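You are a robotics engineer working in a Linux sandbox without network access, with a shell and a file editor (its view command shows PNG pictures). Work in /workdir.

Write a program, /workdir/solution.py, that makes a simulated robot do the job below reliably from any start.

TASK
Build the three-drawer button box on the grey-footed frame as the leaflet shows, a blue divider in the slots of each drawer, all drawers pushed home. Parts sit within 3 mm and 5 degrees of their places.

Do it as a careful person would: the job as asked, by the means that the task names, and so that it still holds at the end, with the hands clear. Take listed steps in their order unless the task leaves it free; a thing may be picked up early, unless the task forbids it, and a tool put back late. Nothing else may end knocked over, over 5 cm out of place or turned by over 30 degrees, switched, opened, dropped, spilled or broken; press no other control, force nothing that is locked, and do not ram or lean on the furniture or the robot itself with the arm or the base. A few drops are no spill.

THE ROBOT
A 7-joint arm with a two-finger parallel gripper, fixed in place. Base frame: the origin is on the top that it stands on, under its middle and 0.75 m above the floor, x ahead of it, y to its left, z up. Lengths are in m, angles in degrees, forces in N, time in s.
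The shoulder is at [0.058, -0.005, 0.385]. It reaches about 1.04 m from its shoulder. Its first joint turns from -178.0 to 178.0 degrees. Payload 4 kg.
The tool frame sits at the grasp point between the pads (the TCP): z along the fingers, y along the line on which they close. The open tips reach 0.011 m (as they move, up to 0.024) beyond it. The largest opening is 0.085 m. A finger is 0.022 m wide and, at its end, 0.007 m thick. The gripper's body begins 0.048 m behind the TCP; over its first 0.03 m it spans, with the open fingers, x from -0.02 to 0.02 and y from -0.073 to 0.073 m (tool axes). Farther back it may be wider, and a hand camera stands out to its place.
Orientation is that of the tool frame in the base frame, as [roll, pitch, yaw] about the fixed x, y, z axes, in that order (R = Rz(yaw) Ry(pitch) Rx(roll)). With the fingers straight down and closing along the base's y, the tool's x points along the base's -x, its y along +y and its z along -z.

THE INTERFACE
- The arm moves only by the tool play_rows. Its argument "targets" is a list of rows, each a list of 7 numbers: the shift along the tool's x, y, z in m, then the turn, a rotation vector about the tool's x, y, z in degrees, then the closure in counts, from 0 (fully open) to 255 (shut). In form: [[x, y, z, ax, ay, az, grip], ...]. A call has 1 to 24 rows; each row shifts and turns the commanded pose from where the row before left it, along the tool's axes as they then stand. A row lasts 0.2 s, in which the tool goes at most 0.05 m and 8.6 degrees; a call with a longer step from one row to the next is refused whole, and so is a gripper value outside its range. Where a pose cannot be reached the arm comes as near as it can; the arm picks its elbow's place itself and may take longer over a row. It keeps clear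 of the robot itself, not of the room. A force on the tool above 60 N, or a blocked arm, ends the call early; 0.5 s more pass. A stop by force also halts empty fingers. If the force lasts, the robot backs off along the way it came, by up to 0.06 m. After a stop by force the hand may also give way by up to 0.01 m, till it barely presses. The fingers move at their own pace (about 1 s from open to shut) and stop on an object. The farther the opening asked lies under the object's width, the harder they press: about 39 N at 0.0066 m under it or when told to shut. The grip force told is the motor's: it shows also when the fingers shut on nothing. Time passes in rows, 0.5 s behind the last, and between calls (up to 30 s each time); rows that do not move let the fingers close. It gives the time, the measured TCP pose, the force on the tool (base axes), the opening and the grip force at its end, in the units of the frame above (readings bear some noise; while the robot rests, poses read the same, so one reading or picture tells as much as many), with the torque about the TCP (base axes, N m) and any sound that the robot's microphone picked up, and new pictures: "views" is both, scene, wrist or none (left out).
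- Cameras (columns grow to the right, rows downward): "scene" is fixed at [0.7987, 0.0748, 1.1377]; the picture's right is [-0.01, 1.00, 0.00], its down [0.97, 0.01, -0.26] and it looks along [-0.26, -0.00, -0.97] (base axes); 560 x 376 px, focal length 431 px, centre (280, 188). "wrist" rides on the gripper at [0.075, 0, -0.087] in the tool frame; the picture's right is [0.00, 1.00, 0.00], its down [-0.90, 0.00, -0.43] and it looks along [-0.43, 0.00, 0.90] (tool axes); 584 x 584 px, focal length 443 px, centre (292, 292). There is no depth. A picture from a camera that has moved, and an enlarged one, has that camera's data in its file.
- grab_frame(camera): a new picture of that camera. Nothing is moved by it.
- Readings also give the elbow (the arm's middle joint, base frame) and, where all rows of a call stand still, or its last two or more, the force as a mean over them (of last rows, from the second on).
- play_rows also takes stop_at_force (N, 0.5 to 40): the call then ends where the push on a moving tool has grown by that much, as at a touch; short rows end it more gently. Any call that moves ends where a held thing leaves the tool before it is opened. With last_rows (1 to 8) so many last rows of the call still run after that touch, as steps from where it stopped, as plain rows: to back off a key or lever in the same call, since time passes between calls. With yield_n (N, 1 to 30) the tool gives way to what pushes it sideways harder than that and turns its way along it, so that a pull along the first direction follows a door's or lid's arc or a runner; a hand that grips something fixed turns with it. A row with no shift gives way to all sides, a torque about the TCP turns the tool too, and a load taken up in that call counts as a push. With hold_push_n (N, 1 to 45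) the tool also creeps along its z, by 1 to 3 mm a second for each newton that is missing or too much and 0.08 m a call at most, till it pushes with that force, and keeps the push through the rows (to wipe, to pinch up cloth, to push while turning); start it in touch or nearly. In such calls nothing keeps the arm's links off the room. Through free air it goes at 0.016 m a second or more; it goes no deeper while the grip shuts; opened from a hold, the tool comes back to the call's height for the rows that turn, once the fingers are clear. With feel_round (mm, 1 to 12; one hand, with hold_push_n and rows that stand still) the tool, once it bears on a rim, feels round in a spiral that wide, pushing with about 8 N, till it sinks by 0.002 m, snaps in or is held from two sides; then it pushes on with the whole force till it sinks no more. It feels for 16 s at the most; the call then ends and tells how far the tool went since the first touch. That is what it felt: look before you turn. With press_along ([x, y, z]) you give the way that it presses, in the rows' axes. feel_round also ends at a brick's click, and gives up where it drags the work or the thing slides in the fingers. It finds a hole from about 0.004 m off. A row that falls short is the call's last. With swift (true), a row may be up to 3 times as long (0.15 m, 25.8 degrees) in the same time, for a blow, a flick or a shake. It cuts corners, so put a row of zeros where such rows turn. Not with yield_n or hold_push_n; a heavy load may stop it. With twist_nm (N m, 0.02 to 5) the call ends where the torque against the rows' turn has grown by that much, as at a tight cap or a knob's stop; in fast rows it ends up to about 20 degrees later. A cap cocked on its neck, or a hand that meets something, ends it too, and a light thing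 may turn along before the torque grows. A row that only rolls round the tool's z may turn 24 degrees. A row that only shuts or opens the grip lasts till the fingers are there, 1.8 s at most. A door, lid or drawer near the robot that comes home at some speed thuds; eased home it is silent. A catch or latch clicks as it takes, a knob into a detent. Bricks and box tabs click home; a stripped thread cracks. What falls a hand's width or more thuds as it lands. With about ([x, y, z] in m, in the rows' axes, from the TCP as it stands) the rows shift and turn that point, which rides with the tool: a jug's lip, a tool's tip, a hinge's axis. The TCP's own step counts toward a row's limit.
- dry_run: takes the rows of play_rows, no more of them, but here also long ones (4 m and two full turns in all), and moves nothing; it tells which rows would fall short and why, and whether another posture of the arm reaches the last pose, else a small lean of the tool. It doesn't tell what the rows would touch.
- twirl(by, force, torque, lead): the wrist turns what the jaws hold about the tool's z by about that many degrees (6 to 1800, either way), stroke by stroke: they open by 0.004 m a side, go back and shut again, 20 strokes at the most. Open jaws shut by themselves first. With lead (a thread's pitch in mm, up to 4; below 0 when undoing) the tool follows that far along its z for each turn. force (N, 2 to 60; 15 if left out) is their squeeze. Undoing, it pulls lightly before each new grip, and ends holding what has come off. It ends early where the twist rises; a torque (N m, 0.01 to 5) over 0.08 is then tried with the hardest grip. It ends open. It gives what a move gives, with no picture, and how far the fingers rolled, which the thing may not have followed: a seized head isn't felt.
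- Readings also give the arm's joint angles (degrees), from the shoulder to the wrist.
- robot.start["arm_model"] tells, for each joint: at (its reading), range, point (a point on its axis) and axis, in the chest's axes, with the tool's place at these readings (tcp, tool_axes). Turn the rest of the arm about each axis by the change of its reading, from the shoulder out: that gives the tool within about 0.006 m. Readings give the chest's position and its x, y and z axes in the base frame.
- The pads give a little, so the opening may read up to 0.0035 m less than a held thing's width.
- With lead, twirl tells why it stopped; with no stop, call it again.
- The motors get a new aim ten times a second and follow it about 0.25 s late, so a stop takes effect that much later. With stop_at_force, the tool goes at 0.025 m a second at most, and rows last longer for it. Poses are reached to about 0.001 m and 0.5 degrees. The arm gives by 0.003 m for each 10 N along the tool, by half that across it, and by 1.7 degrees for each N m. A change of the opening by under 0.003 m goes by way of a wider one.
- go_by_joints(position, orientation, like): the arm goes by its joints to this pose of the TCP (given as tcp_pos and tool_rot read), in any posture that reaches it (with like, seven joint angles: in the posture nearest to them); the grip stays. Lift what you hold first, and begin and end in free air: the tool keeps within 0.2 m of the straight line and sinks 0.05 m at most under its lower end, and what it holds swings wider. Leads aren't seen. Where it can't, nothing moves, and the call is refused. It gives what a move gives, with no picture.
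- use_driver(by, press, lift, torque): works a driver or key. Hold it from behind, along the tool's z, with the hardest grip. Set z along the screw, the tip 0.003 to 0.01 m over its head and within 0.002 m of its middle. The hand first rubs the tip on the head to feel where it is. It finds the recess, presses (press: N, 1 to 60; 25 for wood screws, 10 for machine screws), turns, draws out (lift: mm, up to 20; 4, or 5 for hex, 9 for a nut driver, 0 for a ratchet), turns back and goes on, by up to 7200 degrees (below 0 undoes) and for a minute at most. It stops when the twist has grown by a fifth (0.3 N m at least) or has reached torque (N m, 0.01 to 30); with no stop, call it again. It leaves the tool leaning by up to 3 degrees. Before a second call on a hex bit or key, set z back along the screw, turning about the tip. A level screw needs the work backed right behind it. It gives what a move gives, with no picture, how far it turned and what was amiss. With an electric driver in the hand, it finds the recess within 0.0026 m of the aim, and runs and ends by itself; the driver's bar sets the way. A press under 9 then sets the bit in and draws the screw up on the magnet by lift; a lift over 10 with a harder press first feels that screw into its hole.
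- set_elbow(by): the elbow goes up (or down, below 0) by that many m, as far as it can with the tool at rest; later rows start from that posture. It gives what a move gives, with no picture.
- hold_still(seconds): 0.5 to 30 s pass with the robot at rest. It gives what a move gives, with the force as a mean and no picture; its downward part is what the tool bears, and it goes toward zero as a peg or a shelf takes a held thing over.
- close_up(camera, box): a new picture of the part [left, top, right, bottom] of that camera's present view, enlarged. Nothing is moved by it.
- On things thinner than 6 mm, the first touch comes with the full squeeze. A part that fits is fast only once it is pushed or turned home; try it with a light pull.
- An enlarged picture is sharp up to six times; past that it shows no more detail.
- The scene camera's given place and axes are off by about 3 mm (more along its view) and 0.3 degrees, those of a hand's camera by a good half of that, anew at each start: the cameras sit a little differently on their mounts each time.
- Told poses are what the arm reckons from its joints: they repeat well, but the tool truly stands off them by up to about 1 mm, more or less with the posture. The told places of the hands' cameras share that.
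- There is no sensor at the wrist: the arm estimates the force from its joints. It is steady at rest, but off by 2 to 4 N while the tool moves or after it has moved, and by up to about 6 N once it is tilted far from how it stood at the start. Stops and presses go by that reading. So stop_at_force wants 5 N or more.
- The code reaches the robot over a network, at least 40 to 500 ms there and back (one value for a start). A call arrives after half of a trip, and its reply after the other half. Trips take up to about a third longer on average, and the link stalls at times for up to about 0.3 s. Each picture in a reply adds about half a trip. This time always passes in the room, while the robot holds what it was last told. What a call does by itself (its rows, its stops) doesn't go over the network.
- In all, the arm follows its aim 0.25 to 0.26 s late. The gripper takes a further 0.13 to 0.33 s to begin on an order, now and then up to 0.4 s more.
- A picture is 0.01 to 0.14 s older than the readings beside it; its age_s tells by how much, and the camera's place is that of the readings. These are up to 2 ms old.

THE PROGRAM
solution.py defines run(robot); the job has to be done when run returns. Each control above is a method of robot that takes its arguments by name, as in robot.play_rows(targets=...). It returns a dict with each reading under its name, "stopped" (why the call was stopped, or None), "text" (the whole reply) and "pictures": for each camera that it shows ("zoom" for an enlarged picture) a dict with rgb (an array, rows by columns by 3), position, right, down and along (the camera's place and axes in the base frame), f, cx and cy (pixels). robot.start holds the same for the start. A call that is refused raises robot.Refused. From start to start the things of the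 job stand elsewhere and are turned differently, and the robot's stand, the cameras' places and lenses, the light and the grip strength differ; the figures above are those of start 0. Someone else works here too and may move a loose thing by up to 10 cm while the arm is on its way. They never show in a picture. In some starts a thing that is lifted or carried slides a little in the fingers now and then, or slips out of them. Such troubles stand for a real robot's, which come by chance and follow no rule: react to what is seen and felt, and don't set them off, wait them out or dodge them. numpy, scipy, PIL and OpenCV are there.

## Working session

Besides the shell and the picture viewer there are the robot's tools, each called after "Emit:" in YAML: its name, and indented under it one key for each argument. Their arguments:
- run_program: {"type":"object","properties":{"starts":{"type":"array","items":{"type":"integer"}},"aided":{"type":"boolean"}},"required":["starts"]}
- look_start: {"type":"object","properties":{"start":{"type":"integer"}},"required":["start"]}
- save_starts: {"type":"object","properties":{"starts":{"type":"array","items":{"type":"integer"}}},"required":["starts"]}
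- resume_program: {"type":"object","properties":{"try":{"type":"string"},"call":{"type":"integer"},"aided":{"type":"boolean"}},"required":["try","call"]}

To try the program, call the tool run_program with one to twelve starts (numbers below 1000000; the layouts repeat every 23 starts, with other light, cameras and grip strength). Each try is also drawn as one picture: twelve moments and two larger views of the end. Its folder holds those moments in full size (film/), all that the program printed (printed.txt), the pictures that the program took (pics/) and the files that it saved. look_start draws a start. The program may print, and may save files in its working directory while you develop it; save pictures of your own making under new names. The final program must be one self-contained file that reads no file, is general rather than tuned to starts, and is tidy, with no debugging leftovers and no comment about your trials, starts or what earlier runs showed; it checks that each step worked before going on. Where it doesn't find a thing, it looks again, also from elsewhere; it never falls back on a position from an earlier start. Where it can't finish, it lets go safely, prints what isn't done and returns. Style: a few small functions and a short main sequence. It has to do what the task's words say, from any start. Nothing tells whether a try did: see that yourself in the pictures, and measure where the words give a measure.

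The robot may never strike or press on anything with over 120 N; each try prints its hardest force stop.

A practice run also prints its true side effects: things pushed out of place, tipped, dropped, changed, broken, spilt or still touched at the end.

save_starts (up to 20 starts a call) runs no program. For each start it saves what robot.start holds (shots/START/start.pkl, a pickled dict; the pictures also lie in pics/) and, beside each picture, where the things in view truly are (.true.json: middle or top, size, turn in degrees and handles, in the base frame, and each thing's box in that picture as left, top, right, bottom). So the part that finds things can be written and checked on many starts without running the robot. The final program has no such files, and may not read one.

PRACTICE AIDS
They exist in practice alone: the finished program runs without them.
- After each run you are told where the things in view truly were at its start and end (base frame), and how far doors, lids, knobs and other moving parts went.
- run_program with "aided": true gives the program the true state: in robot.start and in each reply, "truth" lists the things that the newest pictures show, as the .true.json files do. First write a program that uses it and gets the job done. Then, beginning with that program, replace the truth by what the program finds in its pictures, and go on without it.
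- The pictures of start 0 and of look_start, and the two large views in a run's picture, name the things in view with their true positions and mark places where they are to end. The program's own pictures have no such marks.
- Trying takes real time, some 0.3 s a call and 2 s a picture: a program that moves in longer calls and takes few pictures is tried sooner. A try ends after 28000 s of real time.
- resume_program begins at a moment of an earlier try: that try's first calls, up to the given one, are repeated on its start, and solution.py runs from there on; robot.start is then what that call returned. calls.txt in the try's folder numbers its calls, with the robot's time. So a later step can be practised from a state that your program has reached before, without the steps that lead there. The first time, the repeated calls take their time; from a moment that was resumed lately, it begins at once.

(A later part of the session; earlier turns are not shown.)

```bash
cd /workdir && wc -l src/*.py && ls runs | tail -12 && cat runs/035_start27/printed.txt | head -150
```

```text
  187 src/a_geo.py
  181 src/b_vision.py
  202 src/c_survey.py
  170 src/d_arm.py
  250 src/e_plan.py
  433 src/f_job.py
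 1423 total
034_start10
034_start12
034_start13
034_start19
035_start23
035_start24
035_start25
035_start26
035_start27
035_start28
035_start29
035_start30
[   0.0 c0] attempt 0 drawer
[   0.0 c0] survey {'drawer': 3, 'divider': 3, 'frame': 2, 'tray': 1, 0: 1}
[   0.0 c0] park (0, 25)
[   9.6 c3]    v1 find_leaflet leaflet share 1.00 n 154 d [ 7.7 -2.   1.4] [0.33, 0.61, -1.37] [364.  336.4   2.2] yaw 48.51 tilt 0.15,-28.36
[   9.6 c4]    v2 identify tray share 0.99 surplus 217 blue 0.00 n 410 [ 149.6 -261.3   -3.2] yaw -75.84 tilt -0.25,0.12
[   9.6 c5]    v3 identify 0 share 0.97 surplus 293 blue 0.00 n 567 [391.1 127.9   7. ] yaw -108.07 tilt -0.20,-0.05
[   9.6 c5]    v3 identify 0 share 0.96 surplus 292 blue 0.00 n 567 [391.1 127.9   7. ] yaw -108.07 tilt -0.20,-0.05
[   9.6 c6]    v4 identify drawer share 0.98 surplus 224 blue 0.00 n 455 [781.7 274.    0.6] yaw 100.01 tilt 0.39,-0.15
[   9.6 c7]    v5 identify frame share 0.94 surplus 205 blue 0.00 n 454 [ 440.2 -115.7   -1.4] yaw 44.22 tilt 0.17,0.20
[   9.6 c7]    v5 identify frame share 0.94 surplus 205 blue 0.00 n 454 [ 440.2 -115.7   -1.4] yaw 44.22 tilt 0.17,0.19
[   9.6 c8]    v6 identify drawer share 0.94 surplus 222 blue 0.00 n 478 [647.3 147.8  -0.2] yaw 52.02 tilt 0.35,0.31
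[   9.6 c9]    v7 identify drawer share 0.94 surplus 220 blue 0.00 n 466 [486.6 279.9  -0.3] yaw 49.90 tilt 0.61,0.30
[   9.6 c10]    v8 identify frame share 0.94 surplus 97 blue 0.00 n 202 [271.1 -55.5  -1.2] yaw 17.05 tilt -0.07,0.17
[   9.6 c10]    v8 identify frame share 0.94 surplus 97 blue 0.00 n 202 [271.1 -55.5  -1.2] yaw 17.05 tilt -0.07,0.17
[   9.6 c11]    v9 identify divider share 0.78 surplus 75 blue 0.37 n 217 [662.8 386.4   6.4] yaw -134.70 tilt -0.00,-0.03
[   9.6 c11]    v9 identify divider share 0.78 surplus 72 blue 0.32 n 217 [634.7 357.9   6.4] yaw 45.30 tilt 0.09,0.01
[   9.6 c11]    v9 identify divider share 0.76 surplus 67 blue 0.36 n 217 [606.6 329.4   6.1] yaw -134.73 tilt -0.11,-0.01
[   9.6 c11] fetch drawer [647.3 147.8   0. ] yaw 52.02 tilt 0.00,0.00 at [-37.  -56.5  44. ] down [ 0. -0. -1.] roll 0 w 3 dip 0 cost 3.6 joints [ -6.1 -10.9   2.8 113.2  -0.3  52.7   1.7]
[  32.9 c14]    v10 sight drawer share 0.85 n 467 d [-8.9 -5.4 -0.7] [-0.21, 0.16, -0.28] [646.1 137.4  -0.7] yaw 51.74 tilt -0.16,-0.21
[  32.9 c14]    fetch error drawer 10.9 [-8.9 -5.4 -0.7] [-0.2  0.2 -0.3]
[  39.5 c17]    ease 30 left [-0.3  0.1 -0.2] [ 0.4  0.3 -0.1] F [0.3, 0.3, 0.7]
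[  41.9 c19]    v11 fetch drawer share 0.91 n 145 d [ 0.  -0.2  0. ] [-0.09, 0.0, 0.07] [646.8 137.3  -0.6] yaw 51.53 tilt -0.06,-0.59
[  41.9 c19]    v11 fetch drawer share 0.83 n 145 d [0.1 0.1 0.3] [0.16, 0.04, -0.11] [646.8 137.4  -0.7] yaw 51.64 tilt -0.02,-0.42
[  43.6 c20] insert drawer pull 30 misses 0 w 2.8 joints [ 4.6 62.9 -5.5 68.   7.6 49.4 39.6]
[  55.1 c26]    v12 in_hand drawer share 0.89 n 133 d [-0.  -0.1  0. ] [-0.45, 0.0, 0.01]  
[  55.1 c26]    v12 sight base share 0.94 n 190 d [ 8.   1.1 -0.5] [-0.19, -0.07, -0.26] [389.7 120.    7.5] yaw -108.32 tilt 0.07,-0.19
[  59.5 c29]    v13 in_hand drawer share 0.91 n 133 d [ 0. -0.  0.] [-0.05, -0.0, 0.01]  
[  74.1 c34]    ease 65 left [ 0.3 -0.1 -1.2] [ 0.   0.1 -0.1] F [-2.2, 0.8, 2.9]
[  75.0 c35]    v14 in_hand drawer share 0.90 n 133 d [-0.   0.1  0. ] [0.25, -0.0, 0.02]  
[  75.0 c35]    insert error drawer 0.7 [0.1 0.4 0.2] [ 0.2  0.1 -0.1]
[  75.0 c35] let_go [389.1 120.1  11.7] yaw -108.41 tilt -0.02,0.02 joints [ 39.   46.   11.2 128.9 -57.2   9.6 -82.8] ideal [  31.6   45.8    0.   127.8    0.     5.9 -140. ]
[  80.1 c38]    elbow [34.7, 36.1, 21.0, 127.5, -35.7, 21.5, -92.3]
[  82.3 c40]    v15 sight drawer share 0.88 n 318 d [0.1 0.4 0.1] [-0.19, 0.19, 0.06] [389.4 119.9  11.8] yaw -108.35 tilt -0.21,-0.17
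[  82.3 c40]    v15 refresh drawer share 0.91 n 119 d [-5.6 -4.7 -1. ] [0.05, -0.29, -0.06] [486.7 272.6  -1. ] yaw 49.84 tilt 0.29,0.05
[  82.3 c40]    v15 refresh base share 0.95 n 299 d [-0.   0.8  0. ] [-0.0, 0.06, -0.06] [390.4 119.8   7.5] yaw -108.39 tilt 0.01,-0.19
[  82.3 c40]    in_place error drawer 0.6 [0.2 0.  0.3] [0.  0.2 0. ]
[  82.3 c40] attempt 1 divider
[  82.3 c40] fetch divider [606.6 329.4   6. ] yaw -134.73 tilt -0.00,0.00 at [ 0.  0. 41.] down [-0. -0. -1.] roll 0 w 3 dip 0 cost 2.7 joints [ 34.8  36.1  21.  127.5 -35.7  21.5 -92.2]
[  90.9 c44]    v16 sight divider share 0.98 n 175 d [ 7.3  6.5 -1. ] [-0.09, -0.08, -0.28] [606.  319.7   5. ] yaw -135.01 tilt 0.08,-0.09
[  90.9 c44]    v16 refresh rack share 0.74 n 203 d [ 4.5  6.6 -1.5] [-0.15, 0.04, -0.36] [636.2 350.1  -1.5] yaw -135.09 tilt -0.04,-0.15
[  90.9 c44]    fetch error divider 10.0 [ 7.3  6.5 -1. ] [-0.1 -0.1 -0.3]
[  96.2 c46]    ease 43 left [-0.3 -0.7  1. ] [ 0.2 -0.1  0. ] F [1.2, 0.4, 2.2]
[  99.2 c48] insert divider pull 0 misses 0 w 2.8 joints [ 36.4  65.4  14.   61.8 -15.5  54.8 -66.3]
[ 105.1 c51]    v17 in_hand divider share 0.93 n 141 d [ 0.2  0.  -1.6] [-0.18, 1.11, -0.03] SLID [163.5 540.5 196. ]
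[ 105.1 c51]    v17 sight base share 0.81 n 328 d [ 0.4  0.1 -0.2] [0.17, -0.05, 0.01] [390.3 119.4   7.3] yaw -108.38 tilt 0.06,-0.03
[ 105.1 c51]    v17 refresh drawer share 0.95 n 238 d [ 0.   0.2 -0. ] [0.0, -0.03, 0.0] [389.6 119.6  11.2] yaw -108.37 tilt 0.09,-0.02
[ 109.5 c54]    v18 in_hand divider share 0.95 n 140 d [-0.  0.  0.] [0.09, -0.0, -0.01]  [163.5 540.5 196. ]
[ 109.5 c54]    v18 refresh drawer share 0.97 n 207 d [ 0.  -0.2  0.2] [-0.05, -0.02, 0.01] [389.4 119.7  11.4] yaw -108.37 tilt 0.11,-0.08
[ 118.0 c58]    STOP stopped in row 19: the force on the tool changed by as much  [0.4, 2.5, 1.2] [0.389, 0.1197, 0.0716] [21.6, 43.6, 2.8, 125.1, -10.3, 11.9, -27.8]
[ 118.0 c58]    ease 47 left [  0.7   0.1 -19.8] [ 0.1 -0.7  0.1] F [0.4, 2.5, 1.2]
[ 118.9 c59]    v19 in_hand divider share 0.88 n 160 d [4.2 0.1 1.2] [0.97, -1.28, -0.03] SLID [172.5 531.5 181. ]
[ 118.9 c59]    insert error divider 19.4 [-0.4  3.7 17.8] [-1.1  1.   0.1]
Step 2: the divider did not go home
[ 118.9 c59] recover put_back False w 2.8
[ 121.0 c60] attempt 1 divider
[ 121.0 c60] insert divider pull 0 misses 1 w 2.8 joints [ 22.5  36.1   4.6 124.2  -9.3  20.8 -28.3]
[ 125.1 c63]    v20 in_hand divider TOO FAR
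Step 2: the divider has moved in the fingers
[ 125.1 c63] recover put_back True w 2.8
[ 126.4 c64] set_down w 2.8
[ 134.4 c68]    elbow [-3.0, 40.4, -14.6, 98.3, 14.3, 41.9, 71.1]
[ 142.5 c70]    STOP stopped in row 10: the force on the tool changed by as much  [-0.7, 1.5, 2.3] [0.5407, 0.0555, 0.0479] [-1.1, 53.9, -11.0, 99.8, 18.2, 26.9, 68.4]
[ 142.5 c70]    ease 129 left [-0.8 -0.3 -9.3] [ 0.1 -0.6  0.2] F [-0.7, 1.5, 2.3]
[ 142.5 c70] let_go [540.  60.   0.] yaw 0.00 tilt 0.00,0.00 joints [ -1.1  53.9 -11.   99.8  18.2  26.9  68.4] ideal [ 6.7 53.2  0.  99.6  0.  26.1 83.4]
[ 143.8 c71] attempt 1 divider
[ 143.8 c71] fetch divider [540.  60.   0.] yaw 0.00 tilt 0.00,0.00 at [ 0.  0. 41.] down [ 0. -0. -1.] roll 0 w 3 dip 0 cost 1.1 joints [ -1.1  54.  -11.   99.8  18.2  26.9  68.4]
[ 149.0 c74]    v21 sight divider share 0.92 n 218 d [ 1.6 -2.1 -0.7] [-0.07, 0.06, 0.11] [541.6  57.9  -0.7] yaw 0.11 tilt -0.06,-0.07
[ 149.0 c74]    v21 refresh frame share 0.99 n 88 d [-8.  -5.2 -1.2] [-0.07, 0.06, -0.04] [ 438.1 -125.1   -1.2] yaw 44.18 tilt -0.06,-0.07
[ 149.0 c74]    fetch error divider 2.8 [ 1.6 -2.1 -0.7] [-0.1  0.1  0.1]
[ 154.4 c76]    ease 41 left [-0.6  0.1  0.1] [ 0.2 -0.3 -0. ] F [0.1, 0.7, 2.6]
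[ 157.4 c78] insert divider pull 0 misses 1 w 2.8 joints [ -1.2  53.  -12.4  98.5  19.2  30.5  67.1]
[ 159.9 c79]    STOP stopped in row 7: the held thing left the tool; the commande [0.1, 0.6, 0.5] [0.5221, 0.0671, 0.1317] [2.2, 43.1, -9.5, 101.3, 11.7, 37.0, 55.9]
Step 2: stopped in row 7: the held thing left the tool; the commanded pose is now the measured one
[ 159.9 c79] recover put_back False w 0.0
[ 162.2 c81] attempt 1 divider
[ 162.2 c81] survey {'divider': 1}
[ 166.5 c85]    v23 identify divider share 0.30 surplus -41 blue 0.07 n 222 [545.5  75.1   6. ] yaw 0.90 tilt 0.04,0.00
[ 166.5 c85]    v23 free divider share 0.95 surplus 110 mid [566.8  58.1   2.9] up [-1.0, -0.0, 0.1]
[ 166.5 c85]    v23 fallen divider share 0.95 surplus 110 blue 0.98 mid [566.7  58.1   3. ] low 1.4 up [-1.0, -0.0, 0.0]
[ 166.5 c85] fetch divider [634.7 357.9   6. ] yaw 45.30 tilt 0.00,0.00 at [ 0.  0. 41.] down [ 0.  0. -1.] roll 0 w 3 dip 0 cost 2.4 joints [ -0.4  30.1 -13.3  93.4   8.5  57.9  59.4]
[ 174.7 c87]    elbow [19.8, 54.9, -18.9, 75.2, 19.1, 53.1, 92.5]
[ 176.8 c89]    v24 sight divider share 0.98 n 170 d [-6.6 -6.7 -0.4] [-0.01, -0.06, -0.24] [634.8 348.5   5.6] yaw 45.06 tilt 0.06,-0.01
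[ 176.8 c89]    fetch error divider 9.6 [-6.6 -6.7 -0.4] [-0.  -0.1 -0.2]
[ 182.4 c91]    ease 41 left [-0.4  0.6 -0.2] [-0.1  0.2  0. ] F [0.0, -0.2, 0.5]
[ 185.4 c93] insert divider pull 0 misses 1 w 2.4 joints [ 25.   71.5 -17.9  48.1  19.5  62.5  95. ]
[ 197.5 c99]    STOP stopped in row 1: the held thing left the tool; the commande [-0.3, 0.3, 2.9] [0.3902, 0.1193, 0.1266] [26.0, 36.5, 12.4, 120.9, -21.3, 29.2, -14.8]
Step 2: the hand is empty
[ 197.5 c99] recover put_back False w 0.0
[ 200.0 c101] attempt 1 divider
[ 200.0 c101] survey {'divider': 1}
[ 204.2 c105]    v27 identify divider share 0.67 surplus -9 blue 0.00 n 84 [377.8  58.2   6. ] yaw 72.84 tilt -0.00,-0.01
[ 204.2 c105]    v27 free divider share 0.95 surplus 101 mid [382.4 117.8  38. ] up [-0.94, 0.32, -0.1]
[ 204.2 c105]    v27 fallen divider share 0.95 surplus 101 blue 0.99 mid [382.4 117.8  38. ] low 17.5 up [-0.94, 0.32, -0.1]
[ 204.2 c105] fetch divider [547.7  57.8   3. ] yaw -48.27 tilt -57.30,-0.03 at [-20.3   0.   19. ] down [ 0. -0. -1.] roll 0 w 38 dip 0 cost 16.1 joints [ 32.1  19.3  19.4 112.9 -11.2  53.7 -24.8] DETOUR to [611.8 324.9  23.4] yaw 90.78 tilt -57.30,-0.17
[ 238.6 c107]    elbow [22.6, 37.0, 19.8, 109.7, -22.3, 37.4, -56.3]
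[ 241.6 c109]    elbow [18.7, 39.6, 17.6, 103.2, -17.7, 39.8, -80.3]
[ 243.9 c111]    v28 sight divider share 0.94 n 193 d [ 1.6 -0.2 -0.9] [0.03, 0.01, 0.23] [546.8  57.6   1.4] yaw 85.63 tilt -57.30,0.20
[ 243.9 c111]    v28 free divider share 0.96 surplus 99 mid [566.4  58.2  -1.1] up [-1.0, 0.03, 0.06]
[ 243.9 c111]    v28 fallen divider share 0.95 surplus 96 blue 0.97 mid [565.8  57.9   1.4] low -0.3 up [-1.0, 0.0, -0.0]
[ 243.9 c111]    fetch error divider 2.1 [ 1.6 -0.2 -0.9] [0.  0.  0.3]
[ 250.6 c114]    ease 34 left [-0.8  0.2 -2.7] [-0.   0.1  0. ] F [-1.3, 0.5, 7.7]
[ 255.1 c117] set_down w 38.0
[ 267.1 c122]    elbow [20.0, 56.5, -15.7, 69.6, 16.3, 56.1, 67.0]
[ 275.3 c125]    ease 94 left [-0.5 -0.1 -0.6] [ 0.2 -0.   0.1] F [0.9, -0.1, 0.4]
[ 275.3 c125] let_go [611.8 324.9  23.4] yaw 90.78 tilt -57.30,-0.17 joints [ 20.5  67.9 -20.9  64.8  25.1  51.1  90.2] ideal [ 30.3  66.2   0.   64.2   0.   49.3 104.9]
[ 276.6 c126] attempt 1 divider
[ 276.6 c126] fetch divider [611.8 324.9  23.4] yaw 90.78 tilt -57.30,-0.17 at [-20.3   0.   19. ] down [-0.  0. -1.] roll 0 w 38 dip 0 cost 17.1 joints [ 20.5  67.9 -20.9  64.8  25.1  51.1  90.2] DETOUR to [611.8 324.9  23.4] yaw 90.78 tilt -57.30,-0.17
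[ 319.7 c133]    v29 sight divider share 0.96 n 164 d [ 3.2  0.8 -0. ] [-0.06, -0.02, 0.02] [612.3 324.4  20.2] yaw 90.47 tilt -57.30,-0.15
[ 319.7 c133]    v29 free divider share 0.96 surplus 84 mid [599.  310.9  20.2] up [-1.0, -0.0, 0.01]
[ 319.7 c133]    v29 fallen divider share 0.96 surplus 84 blue 0.97 mid [598.9 310.9  20.2] low 18.7 up [-1.0, -0.0, 0.0]
[ 319.7 c133]    fetch error divider 3.4 [ 3.2  0.8 -0. ] [-0.1 -0.2  0.2]
[ 324.6 c135]    ease 34 left [-0.5  0.2 -1.3] [-0.   0.1  0.2] F [-0.1, -0.3, 4.8]
[ 328.6 c138] set_down w 38.0
[ 335.9 c140]    ease 91 left [-0.3 -0.1 -0.6] [-0.1 -0.3  0.3] F [0.9, 1.0, 2.3]
[ 335.9 c140] let_go [611.8 324.9  23.4] yaw 90.78 tilt -57.30,-0.17 joints [ 37.3  66.4  16.2  65.7 -19.5  50.2 -62.5] ideal [ 30.3  66.4   0.   64.    0.   49.3 -74.9]
[ 337.3 c141] attempt 1 divider
[ 337.3 c141] fetch divider [611.8 324.9  23.4] yaw 90.78 tilt -57.30,-0.17 at [-20.3   0.   19. ] down [-0.  0. -1.] roll 0 w 38 dip 0 cost 16.6 joints [ 37.3  66.4  16.2  65.7 -19.5  50.2 -62.5] DETOUR to [611.2 324.8  22.8] yaw 98.60 tilt -57.29,-0.24
[ 379.2 c147]    v30 sight divider share 0.96 n 164 d [ 3.6 -0.6 -0.4] [-0.36, 0.01, 0.04] [611.6 325.6  19.8] yaw 81.98 tilt -57.30,-0.13
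[ 379.2 c147]    v30 free divider share 0.95 surplus 83 mid [598.3 312.1  19.7] up [-1.0, -0.0, -0.01]
[ 379.2 c147]    v30 fallen divider share 0.96 surplus 84 blue 0.97 mid [598.3 312.1  19.6] low 18.1 up [-1.0, -0.0, -0.0]
[ 379.2 c147]    v30 refresh drawer share 0.79 n 106 d [-12.7   0.4  -2.2] [-0.24, 0.14, -0.29] [783.5 261.4  -2.2] yaw 99.71 tilt -0.14,-0.24
[ 379.2 c147]    fetch error divider 4.0 [ 3.8 -0.6 -0.4] [-0.4 -0.1  0.2]
[ 384.7 c149]    ease 45 left [-0.7 -1.4 -1.9] [ 0.3 -0.1  0.2] F [0.4, -0.2, 6.3]
[ 389.2 c152] set_down w 38.0
[ 396.5 c154]    ease 88 left [-0.3 -0.4 -1.2] [ 0.3  0.  -0.2] F [0.5, 0.4, 2.0]
[ 396.5 c154] let_go [611.2 324.8  22.8] yaw 98.60 tilt -57.29,-0.24 joints [ 20.5  67.8 -20.6  65.   24.3  50.8  90.5] ideal [ 30.2  66.1   0.   64.4   0.   49.1 104.7]
[ 398.0 c155] attempt 1 divider
[ 398.0 c155] fetch divider [611.2 324.8  22.8] yaw 98.60 tilt -57.29,-0.24 at [-20.3   0.   19. ] down [-0.  0. -1.] roll 0 w 38 dip 0 cost 16.9 joints [ 20.5  67.8 -20.6  65.   24.3  50.8  90.5] DETOUR to [611.8 324.5  22.9] yaw 86.00 tilt -57.30,-0.17
[ 439.8 c161]    v31 sight divider share 0.96 n 164 d [ 2.8 -0.  -0.4] [-0.01, -0.02, 0.03] [611.4 325.1  19.9] yaw 98.27 tilt -57.30,-0.21
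[ 439.8 c161]    v31 free divider share 0.96 surplus 84 mid [598.  311.6  20. ] up [-1.0, -0.0, 0.0]
[ 439.8 c161]    v31 fallen divider share 0.96 surplus 84 blue 0.98 mid [598.  311.7  20. ] low 18.5 up [-1.0, -0.0, 0.0]
[ 439.8 c161]    fetch error divider 3.0 [ 2.8 -0.  -0.4] [-0.  -0.2  0.2]
[ 444.6 c163]    ease 34 left [-0.3 -0.3 -1.7] [-0.3  0.1  0.3] F [0.4, -1.5, 5.2]
[ 449.2 c166] set_down w 38.0
[ 456.4 c168]    ease 90 left [ 0.8  0.1 -0.8] [ 0.2 -0.  -0.1] F [0.7, -0.9, 3.8]
[ 456.4 c168] let_go [611.8 324.5  22.9] yaw 86.00 tilt -57.30,-0.17 joints [ 37.4  66.4  16.6  65.7 -20.1  50.6 -62.6] ideal [ 30.2  66.4   0.   63.9   0.   49.8 -75.2]
[ 457.9 c169] attempt 1 divider
[ 457.9 c169] fetch divider [611.8 324.5  22.9] yaw 86.00 tilt -57.30,-0.17 at [-20.3   0.   19. ] down [ 0.  0. -1.] roll 0 w 38 dip 0 cost 16.8 joints [ 37.4  66.4  16.5  65.8 -20.1  50.4 -62.6] DETOUR to [611.2 324.7  22.7] yaw 87.69 tilt -57.30,-0.16
[ 492.3 c172]    v32 sight divider share 0.96 n 164 d [ 2.6 -0.6  1.9] [-0.01, -0.04, 0.01] [610.  323.5  20.3] yaw 92.17 tilt -57.30,-0.16
[ 492.3 c172]    v32 free divider share 0.96 surplus 84 mid [596.6 310.1  20.3] up [-1.0, -0.0, 0.01]
[ 492.3 c172]    v32 fallen divider share 0.96 surplus 84 blue 0.97 mid [596.6 310.1  20.3] low 18.7 up [-1.0, -0.0, 0.0]
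[ 492.3 c172]    fetch error divider 3.5 [ 2.7 -0.6  1.9] [-0.  -0.2  0.1]
[ 497.2 c174]    ease 34 left [-1.2 -1.1 -1.3] [-0.1  0.2  0. ] F [-1.0, -0.3, 5.2]
[ 501.7 c177] set_down w 38.0
[ 509.0 c179]    ease 90 left [-0.5 -1.2 -1.4] [-0.1  0.2  0. ] F [0.0, 0.1, 4.3]
[ 509.0 c179] let_go [611.2 324.7  22.7] yaw 87.69 tilt -57.30,-0.16 joints [ 36.9  66.3  15.7  65.6 -19.5  50.4 -62.7] ideal [ 30.1  66.4   0.   63.8   0.   49.6 -75.1]
[ 510.4 c180] attempt 1 divider
[ 510.4 c180] fetch divider [611.2 324.7  22.7] yaw 87.69 tilt -57.30,-0.16 at [-20.3   0.   19. ] down [ 0.  0. -1.] roll 0 w 38 dip 0 cost 16.8 joints [ 36.6  66.6  15.4  65.3 -19.6  50.7 -62.4] DETOUR to [611.2 324.7  22.6] yaw 89.79 tilt -57.30,-0.19
[ 544.9 c183]    v33 sight divider share 0.96 n 164 d [ 2.5 -1.1 -0.3] [-0.18, -0.02, -0.01] [610.6 325.7  20.3] yaw 92.55 tilt -57.30,-0.17
[ 544.9 c183]    v33 free divider share 0.96 surplus 84 mid [597.2 312.2  20.2] up [-1.0, -0.0, 0.0]
```

View /workdir/runs/035_start27/film.png

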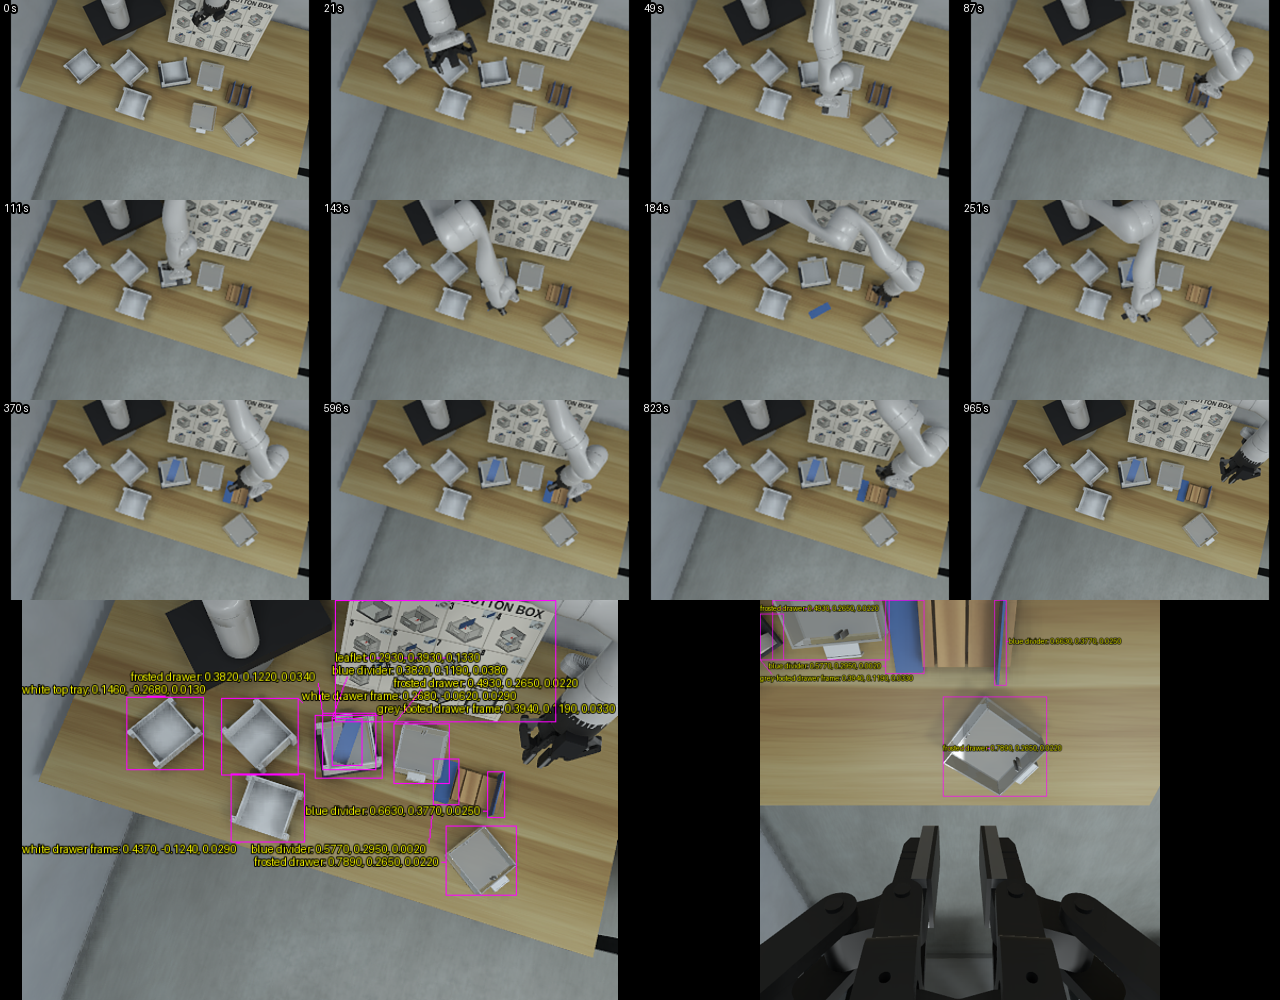

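```bash
cd /workdir && cat runs/035_start27/printed.txt | sed -n 150,400p | grep -v "free divider" | cut -c1-230 | awk 'NR<=12 || NR>=60' | head -90
```

```text
[ 544.9 c183]    v33 fallen divider share 0.96 surplus 84 blue 0.97 mid [597.2 312.2  20.3] low 18.7 up [-1.0, -0.0, 0.0]
[ 544.9 c183]    fetch error divider 2.8 [ 2.5 -1.1 -0.3] [-0.2 -0.2  0.1]
[ 550.2 c185]    ease 45 left [-0.8 -0.2 -1.2] [-0.3 -0.1 -0.1] F [-0.2, 0.1, 5.3]
[ 554.7 c188] set_down w 38.0
[ 561.9 c190]    ease 90 left [-1.1 -0.3 -1.4] [-0.4  0.1 -0. ] F [-0.3, -0.7, 4.5]
[ 561.9 c190] let_go [611.2 324.7  22.6] yaw 89.79 tilt -57.30,-0.19 joints [ 37.3  66.3  16.4  66.  -20.1  49.9 -62.4] ideal [ 30.1  66.2   0.   64.3   0.   48.9 -75.1]
[ 563.2 c191] attempt 1 divider
[ 563.2 c191] fetch divider [611.2 324.7  22.6] yaw 89.79 tilt -57.30,-0.19 at [-20.3   0.   19. ] down [ 0.  0. -1.] roll 0 w 38 dip 0 cost 16.9 joints [ 37.3  66.4  16.3  66.1 -20.2  49.7 -62.4] DETOUR to [611.4 324.8  22.7] yaw
[ 606.3 c198]    v34 sight divider share 0.96 n 164 d [ 2.5 -0.9 -1. ] [-0.02, 0.0, 0.1] [611.4 326.1  20.1] yaw 68.81 tilt -57.30,-0.08
[ 606.3 c198]    v34 fallen divider share 0.96 surplus 84 blue 0.97 mid [597.9 312.6  19.9] low 18.3 up [-1.0, 0.0, -0.0]
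[ 606.3 c198]    fetch error divider 3.2 [ 2.7 -0.9 -1. ] [-0.  -0.2  0.3]
[ 611.8 c200]    ease 45 left [-0.8 -0.8 -1.5] [ 0.4  0.  -0.1] F [-0.4, -0.6, 4.8]
[ 827.5 c254]    v43 fallen divider share 0.99 surplus 123 blue 0.92 mid [663.4 380.3  23.1] low -12.4 up [-0.2, 0.32, 0.93]
[ 827.5 c254]    v43 identify divider share 0.57 surplus -17 blue 0.13 n 194 [662.9 375.6   5.3] yaw -134.38 tilt -0.09,0.01
[ 827.5 c254]    v43 fallen divider share 0.65 surplus -2 blue 0.15 mid [663.5 378.7  17.4] low -5.5 up [-0.04, -0.07, 1.0]
[ 827.5 c255]    v44 identify divider share 0.24 surplus -71 blue 0.00 n 218 [298.4 221.2   6. ] yaw 138.29 tilt 0.00,0.00
[ 827.5 c255]    v44 fallen divider share 0.61 surplus -36 blue 0.00 mid [241.9 225.7 -41.9] low -73.3 up [-0.47, -0.27, 0.84]
[ 840.8 c257]    v46 identify divider share 0.91 surplus 65 blue 0.44 n 140 [662.9 386.4   6.1] yaw -134.71 tilt 0.00,-0.01
[ 840.8 c257]    v46 fallen divider share 0.87 surplus 36 blue 0.92 mid [577.5 303.9   1.6] low 0.1 up [-1.0, -0.0, -0.0]
[ 840.8 c257] fetch divider [662.9 386.4   6. ] yaw -134.71 tilt -0.00,0.00 at [ -0.  -35.6  55. ] down [ 0.2 -0.2 -1. ] roll 0 w 3 dip 0 cost 11.7 joints [ 35.5  47.7  20.1  34.  -15.1  99.7 -69.4]
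[ 858.3 c263]    v47 sight divider share 1.00 n 132 d [ 6.6  7.9 -1.9] [0.09, -0.11, -0.34] [663.9 376.2   4.1] yaw -135.05 tilt 0.11,0.09
[ 858.3 c263]    fetch error divider 10.7 [ 6.6  7.9 -1.9] [ 0.1 -0.1 -0.3]
Step 2: the divider lies otherwise than it seemed
[ 858.3 c263] recover put_back False w 18.0
[ 860.0 c264] attempt 1 divider
[ 860.0 c264] fetch divider [670.3 378.4   5.5] yaw -135.00 tilt -11.40,18.52 at [ 0.  39.  55.3] down [ 0.   0.3 -1. ] roll 0 w 3 dip 0 cost 14.0 joints [36.7 64.4 -2.2 54.6 19.3 60.3 88.4]
[ 877.5 c270]    v48 sight divider share 0.88 n 57 d [  8.2 -20.5 -13.9] [-1.74, 2.81, 8.07] [657.  386.  -15.6] yaw -126.28 tilt -11.39,18.51
[ 877.5 c270]    v48 fallen divider share 0.69 surplus 47 blue 0.57 mid [674.6 368.4  37.2] low 18.1 up [0.0, -0.0, 1.0]
[ 877.5 c270]    fetch error divider 38.9 [ 1.5 13.9  9.2] [-19.3 -11.6   1.9]
Step 2: the divider lies otherwise than it seemed
[ 877.5 c270] recover put_back False w 18.0
[ 879.3 c271] attempt 1 divider
[ 879.3 c271] fetch divider [674.6 368.4  18.2] yaw -135.01 tilt 0.23,-0.09 at [-0.  -3.6 55. ] down [ 0.2 -0.2 -1. ] roll 0 w 3 dip 0 cost 8.2 joints [ 27.5  76.4   4.6  24.6 -19.   72.  -65.7]
[ 894.7 c277]    v49 sight divider share 0.99 n 97 d [  1.8 -13.1 -14.8] [0.02, -0.02, 0.11] [664.  376.4   3.4] yaw -134.91 tilt 0.24,-0.07
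[ 894.7 c277]    fetch error divider 19.9 [  1.8 -13.1 -14.8] [ 0.  -0.   0.1]
Step 2: the divider lies otherwise than it seemed
[ 894.7 c277] recover put_back False w 18.0
[ 896.4 c278] attempt 1 divider
No divider can be taken as things lie
[ 896.4 c278] drag [577.6 293.2   3.7] up [-1.  0.  0.] along -44
Step 2: the divider is out of reach
[ 896.4 c278] recover put_back False w 18.0
[ 927.5 c279] attempt 1 divider
[ 927.5 c279] survey {'divider': 1}
[ 931.7 c283]    v51 identify divider share 0.47 surplus -7 blue 0.35 n 124 [574.1 331.    6. ] yaw -134.96 tilt 0.01,0.00
[ 931.7 c283]    v51 fallen divider share 0.94 surplus 84 blue 0.97 mid [581.6 286.1 -11.4] low -20.9 up [-0.99, -0.1, 0.13]
No divider can be taken as things lie
[ 931.7 c283] drag [581.6 286.1 -11.4] up [-1.  -0.1  0.1] along -46
Step 2: the divider is out of reach
[ 931.7 c283] recover put_back True w 18.0
Not done: divider, frame, drawer, divider, frame, drawer, divider, tray
[ 964.7 c285] END real 9113 done 1
```

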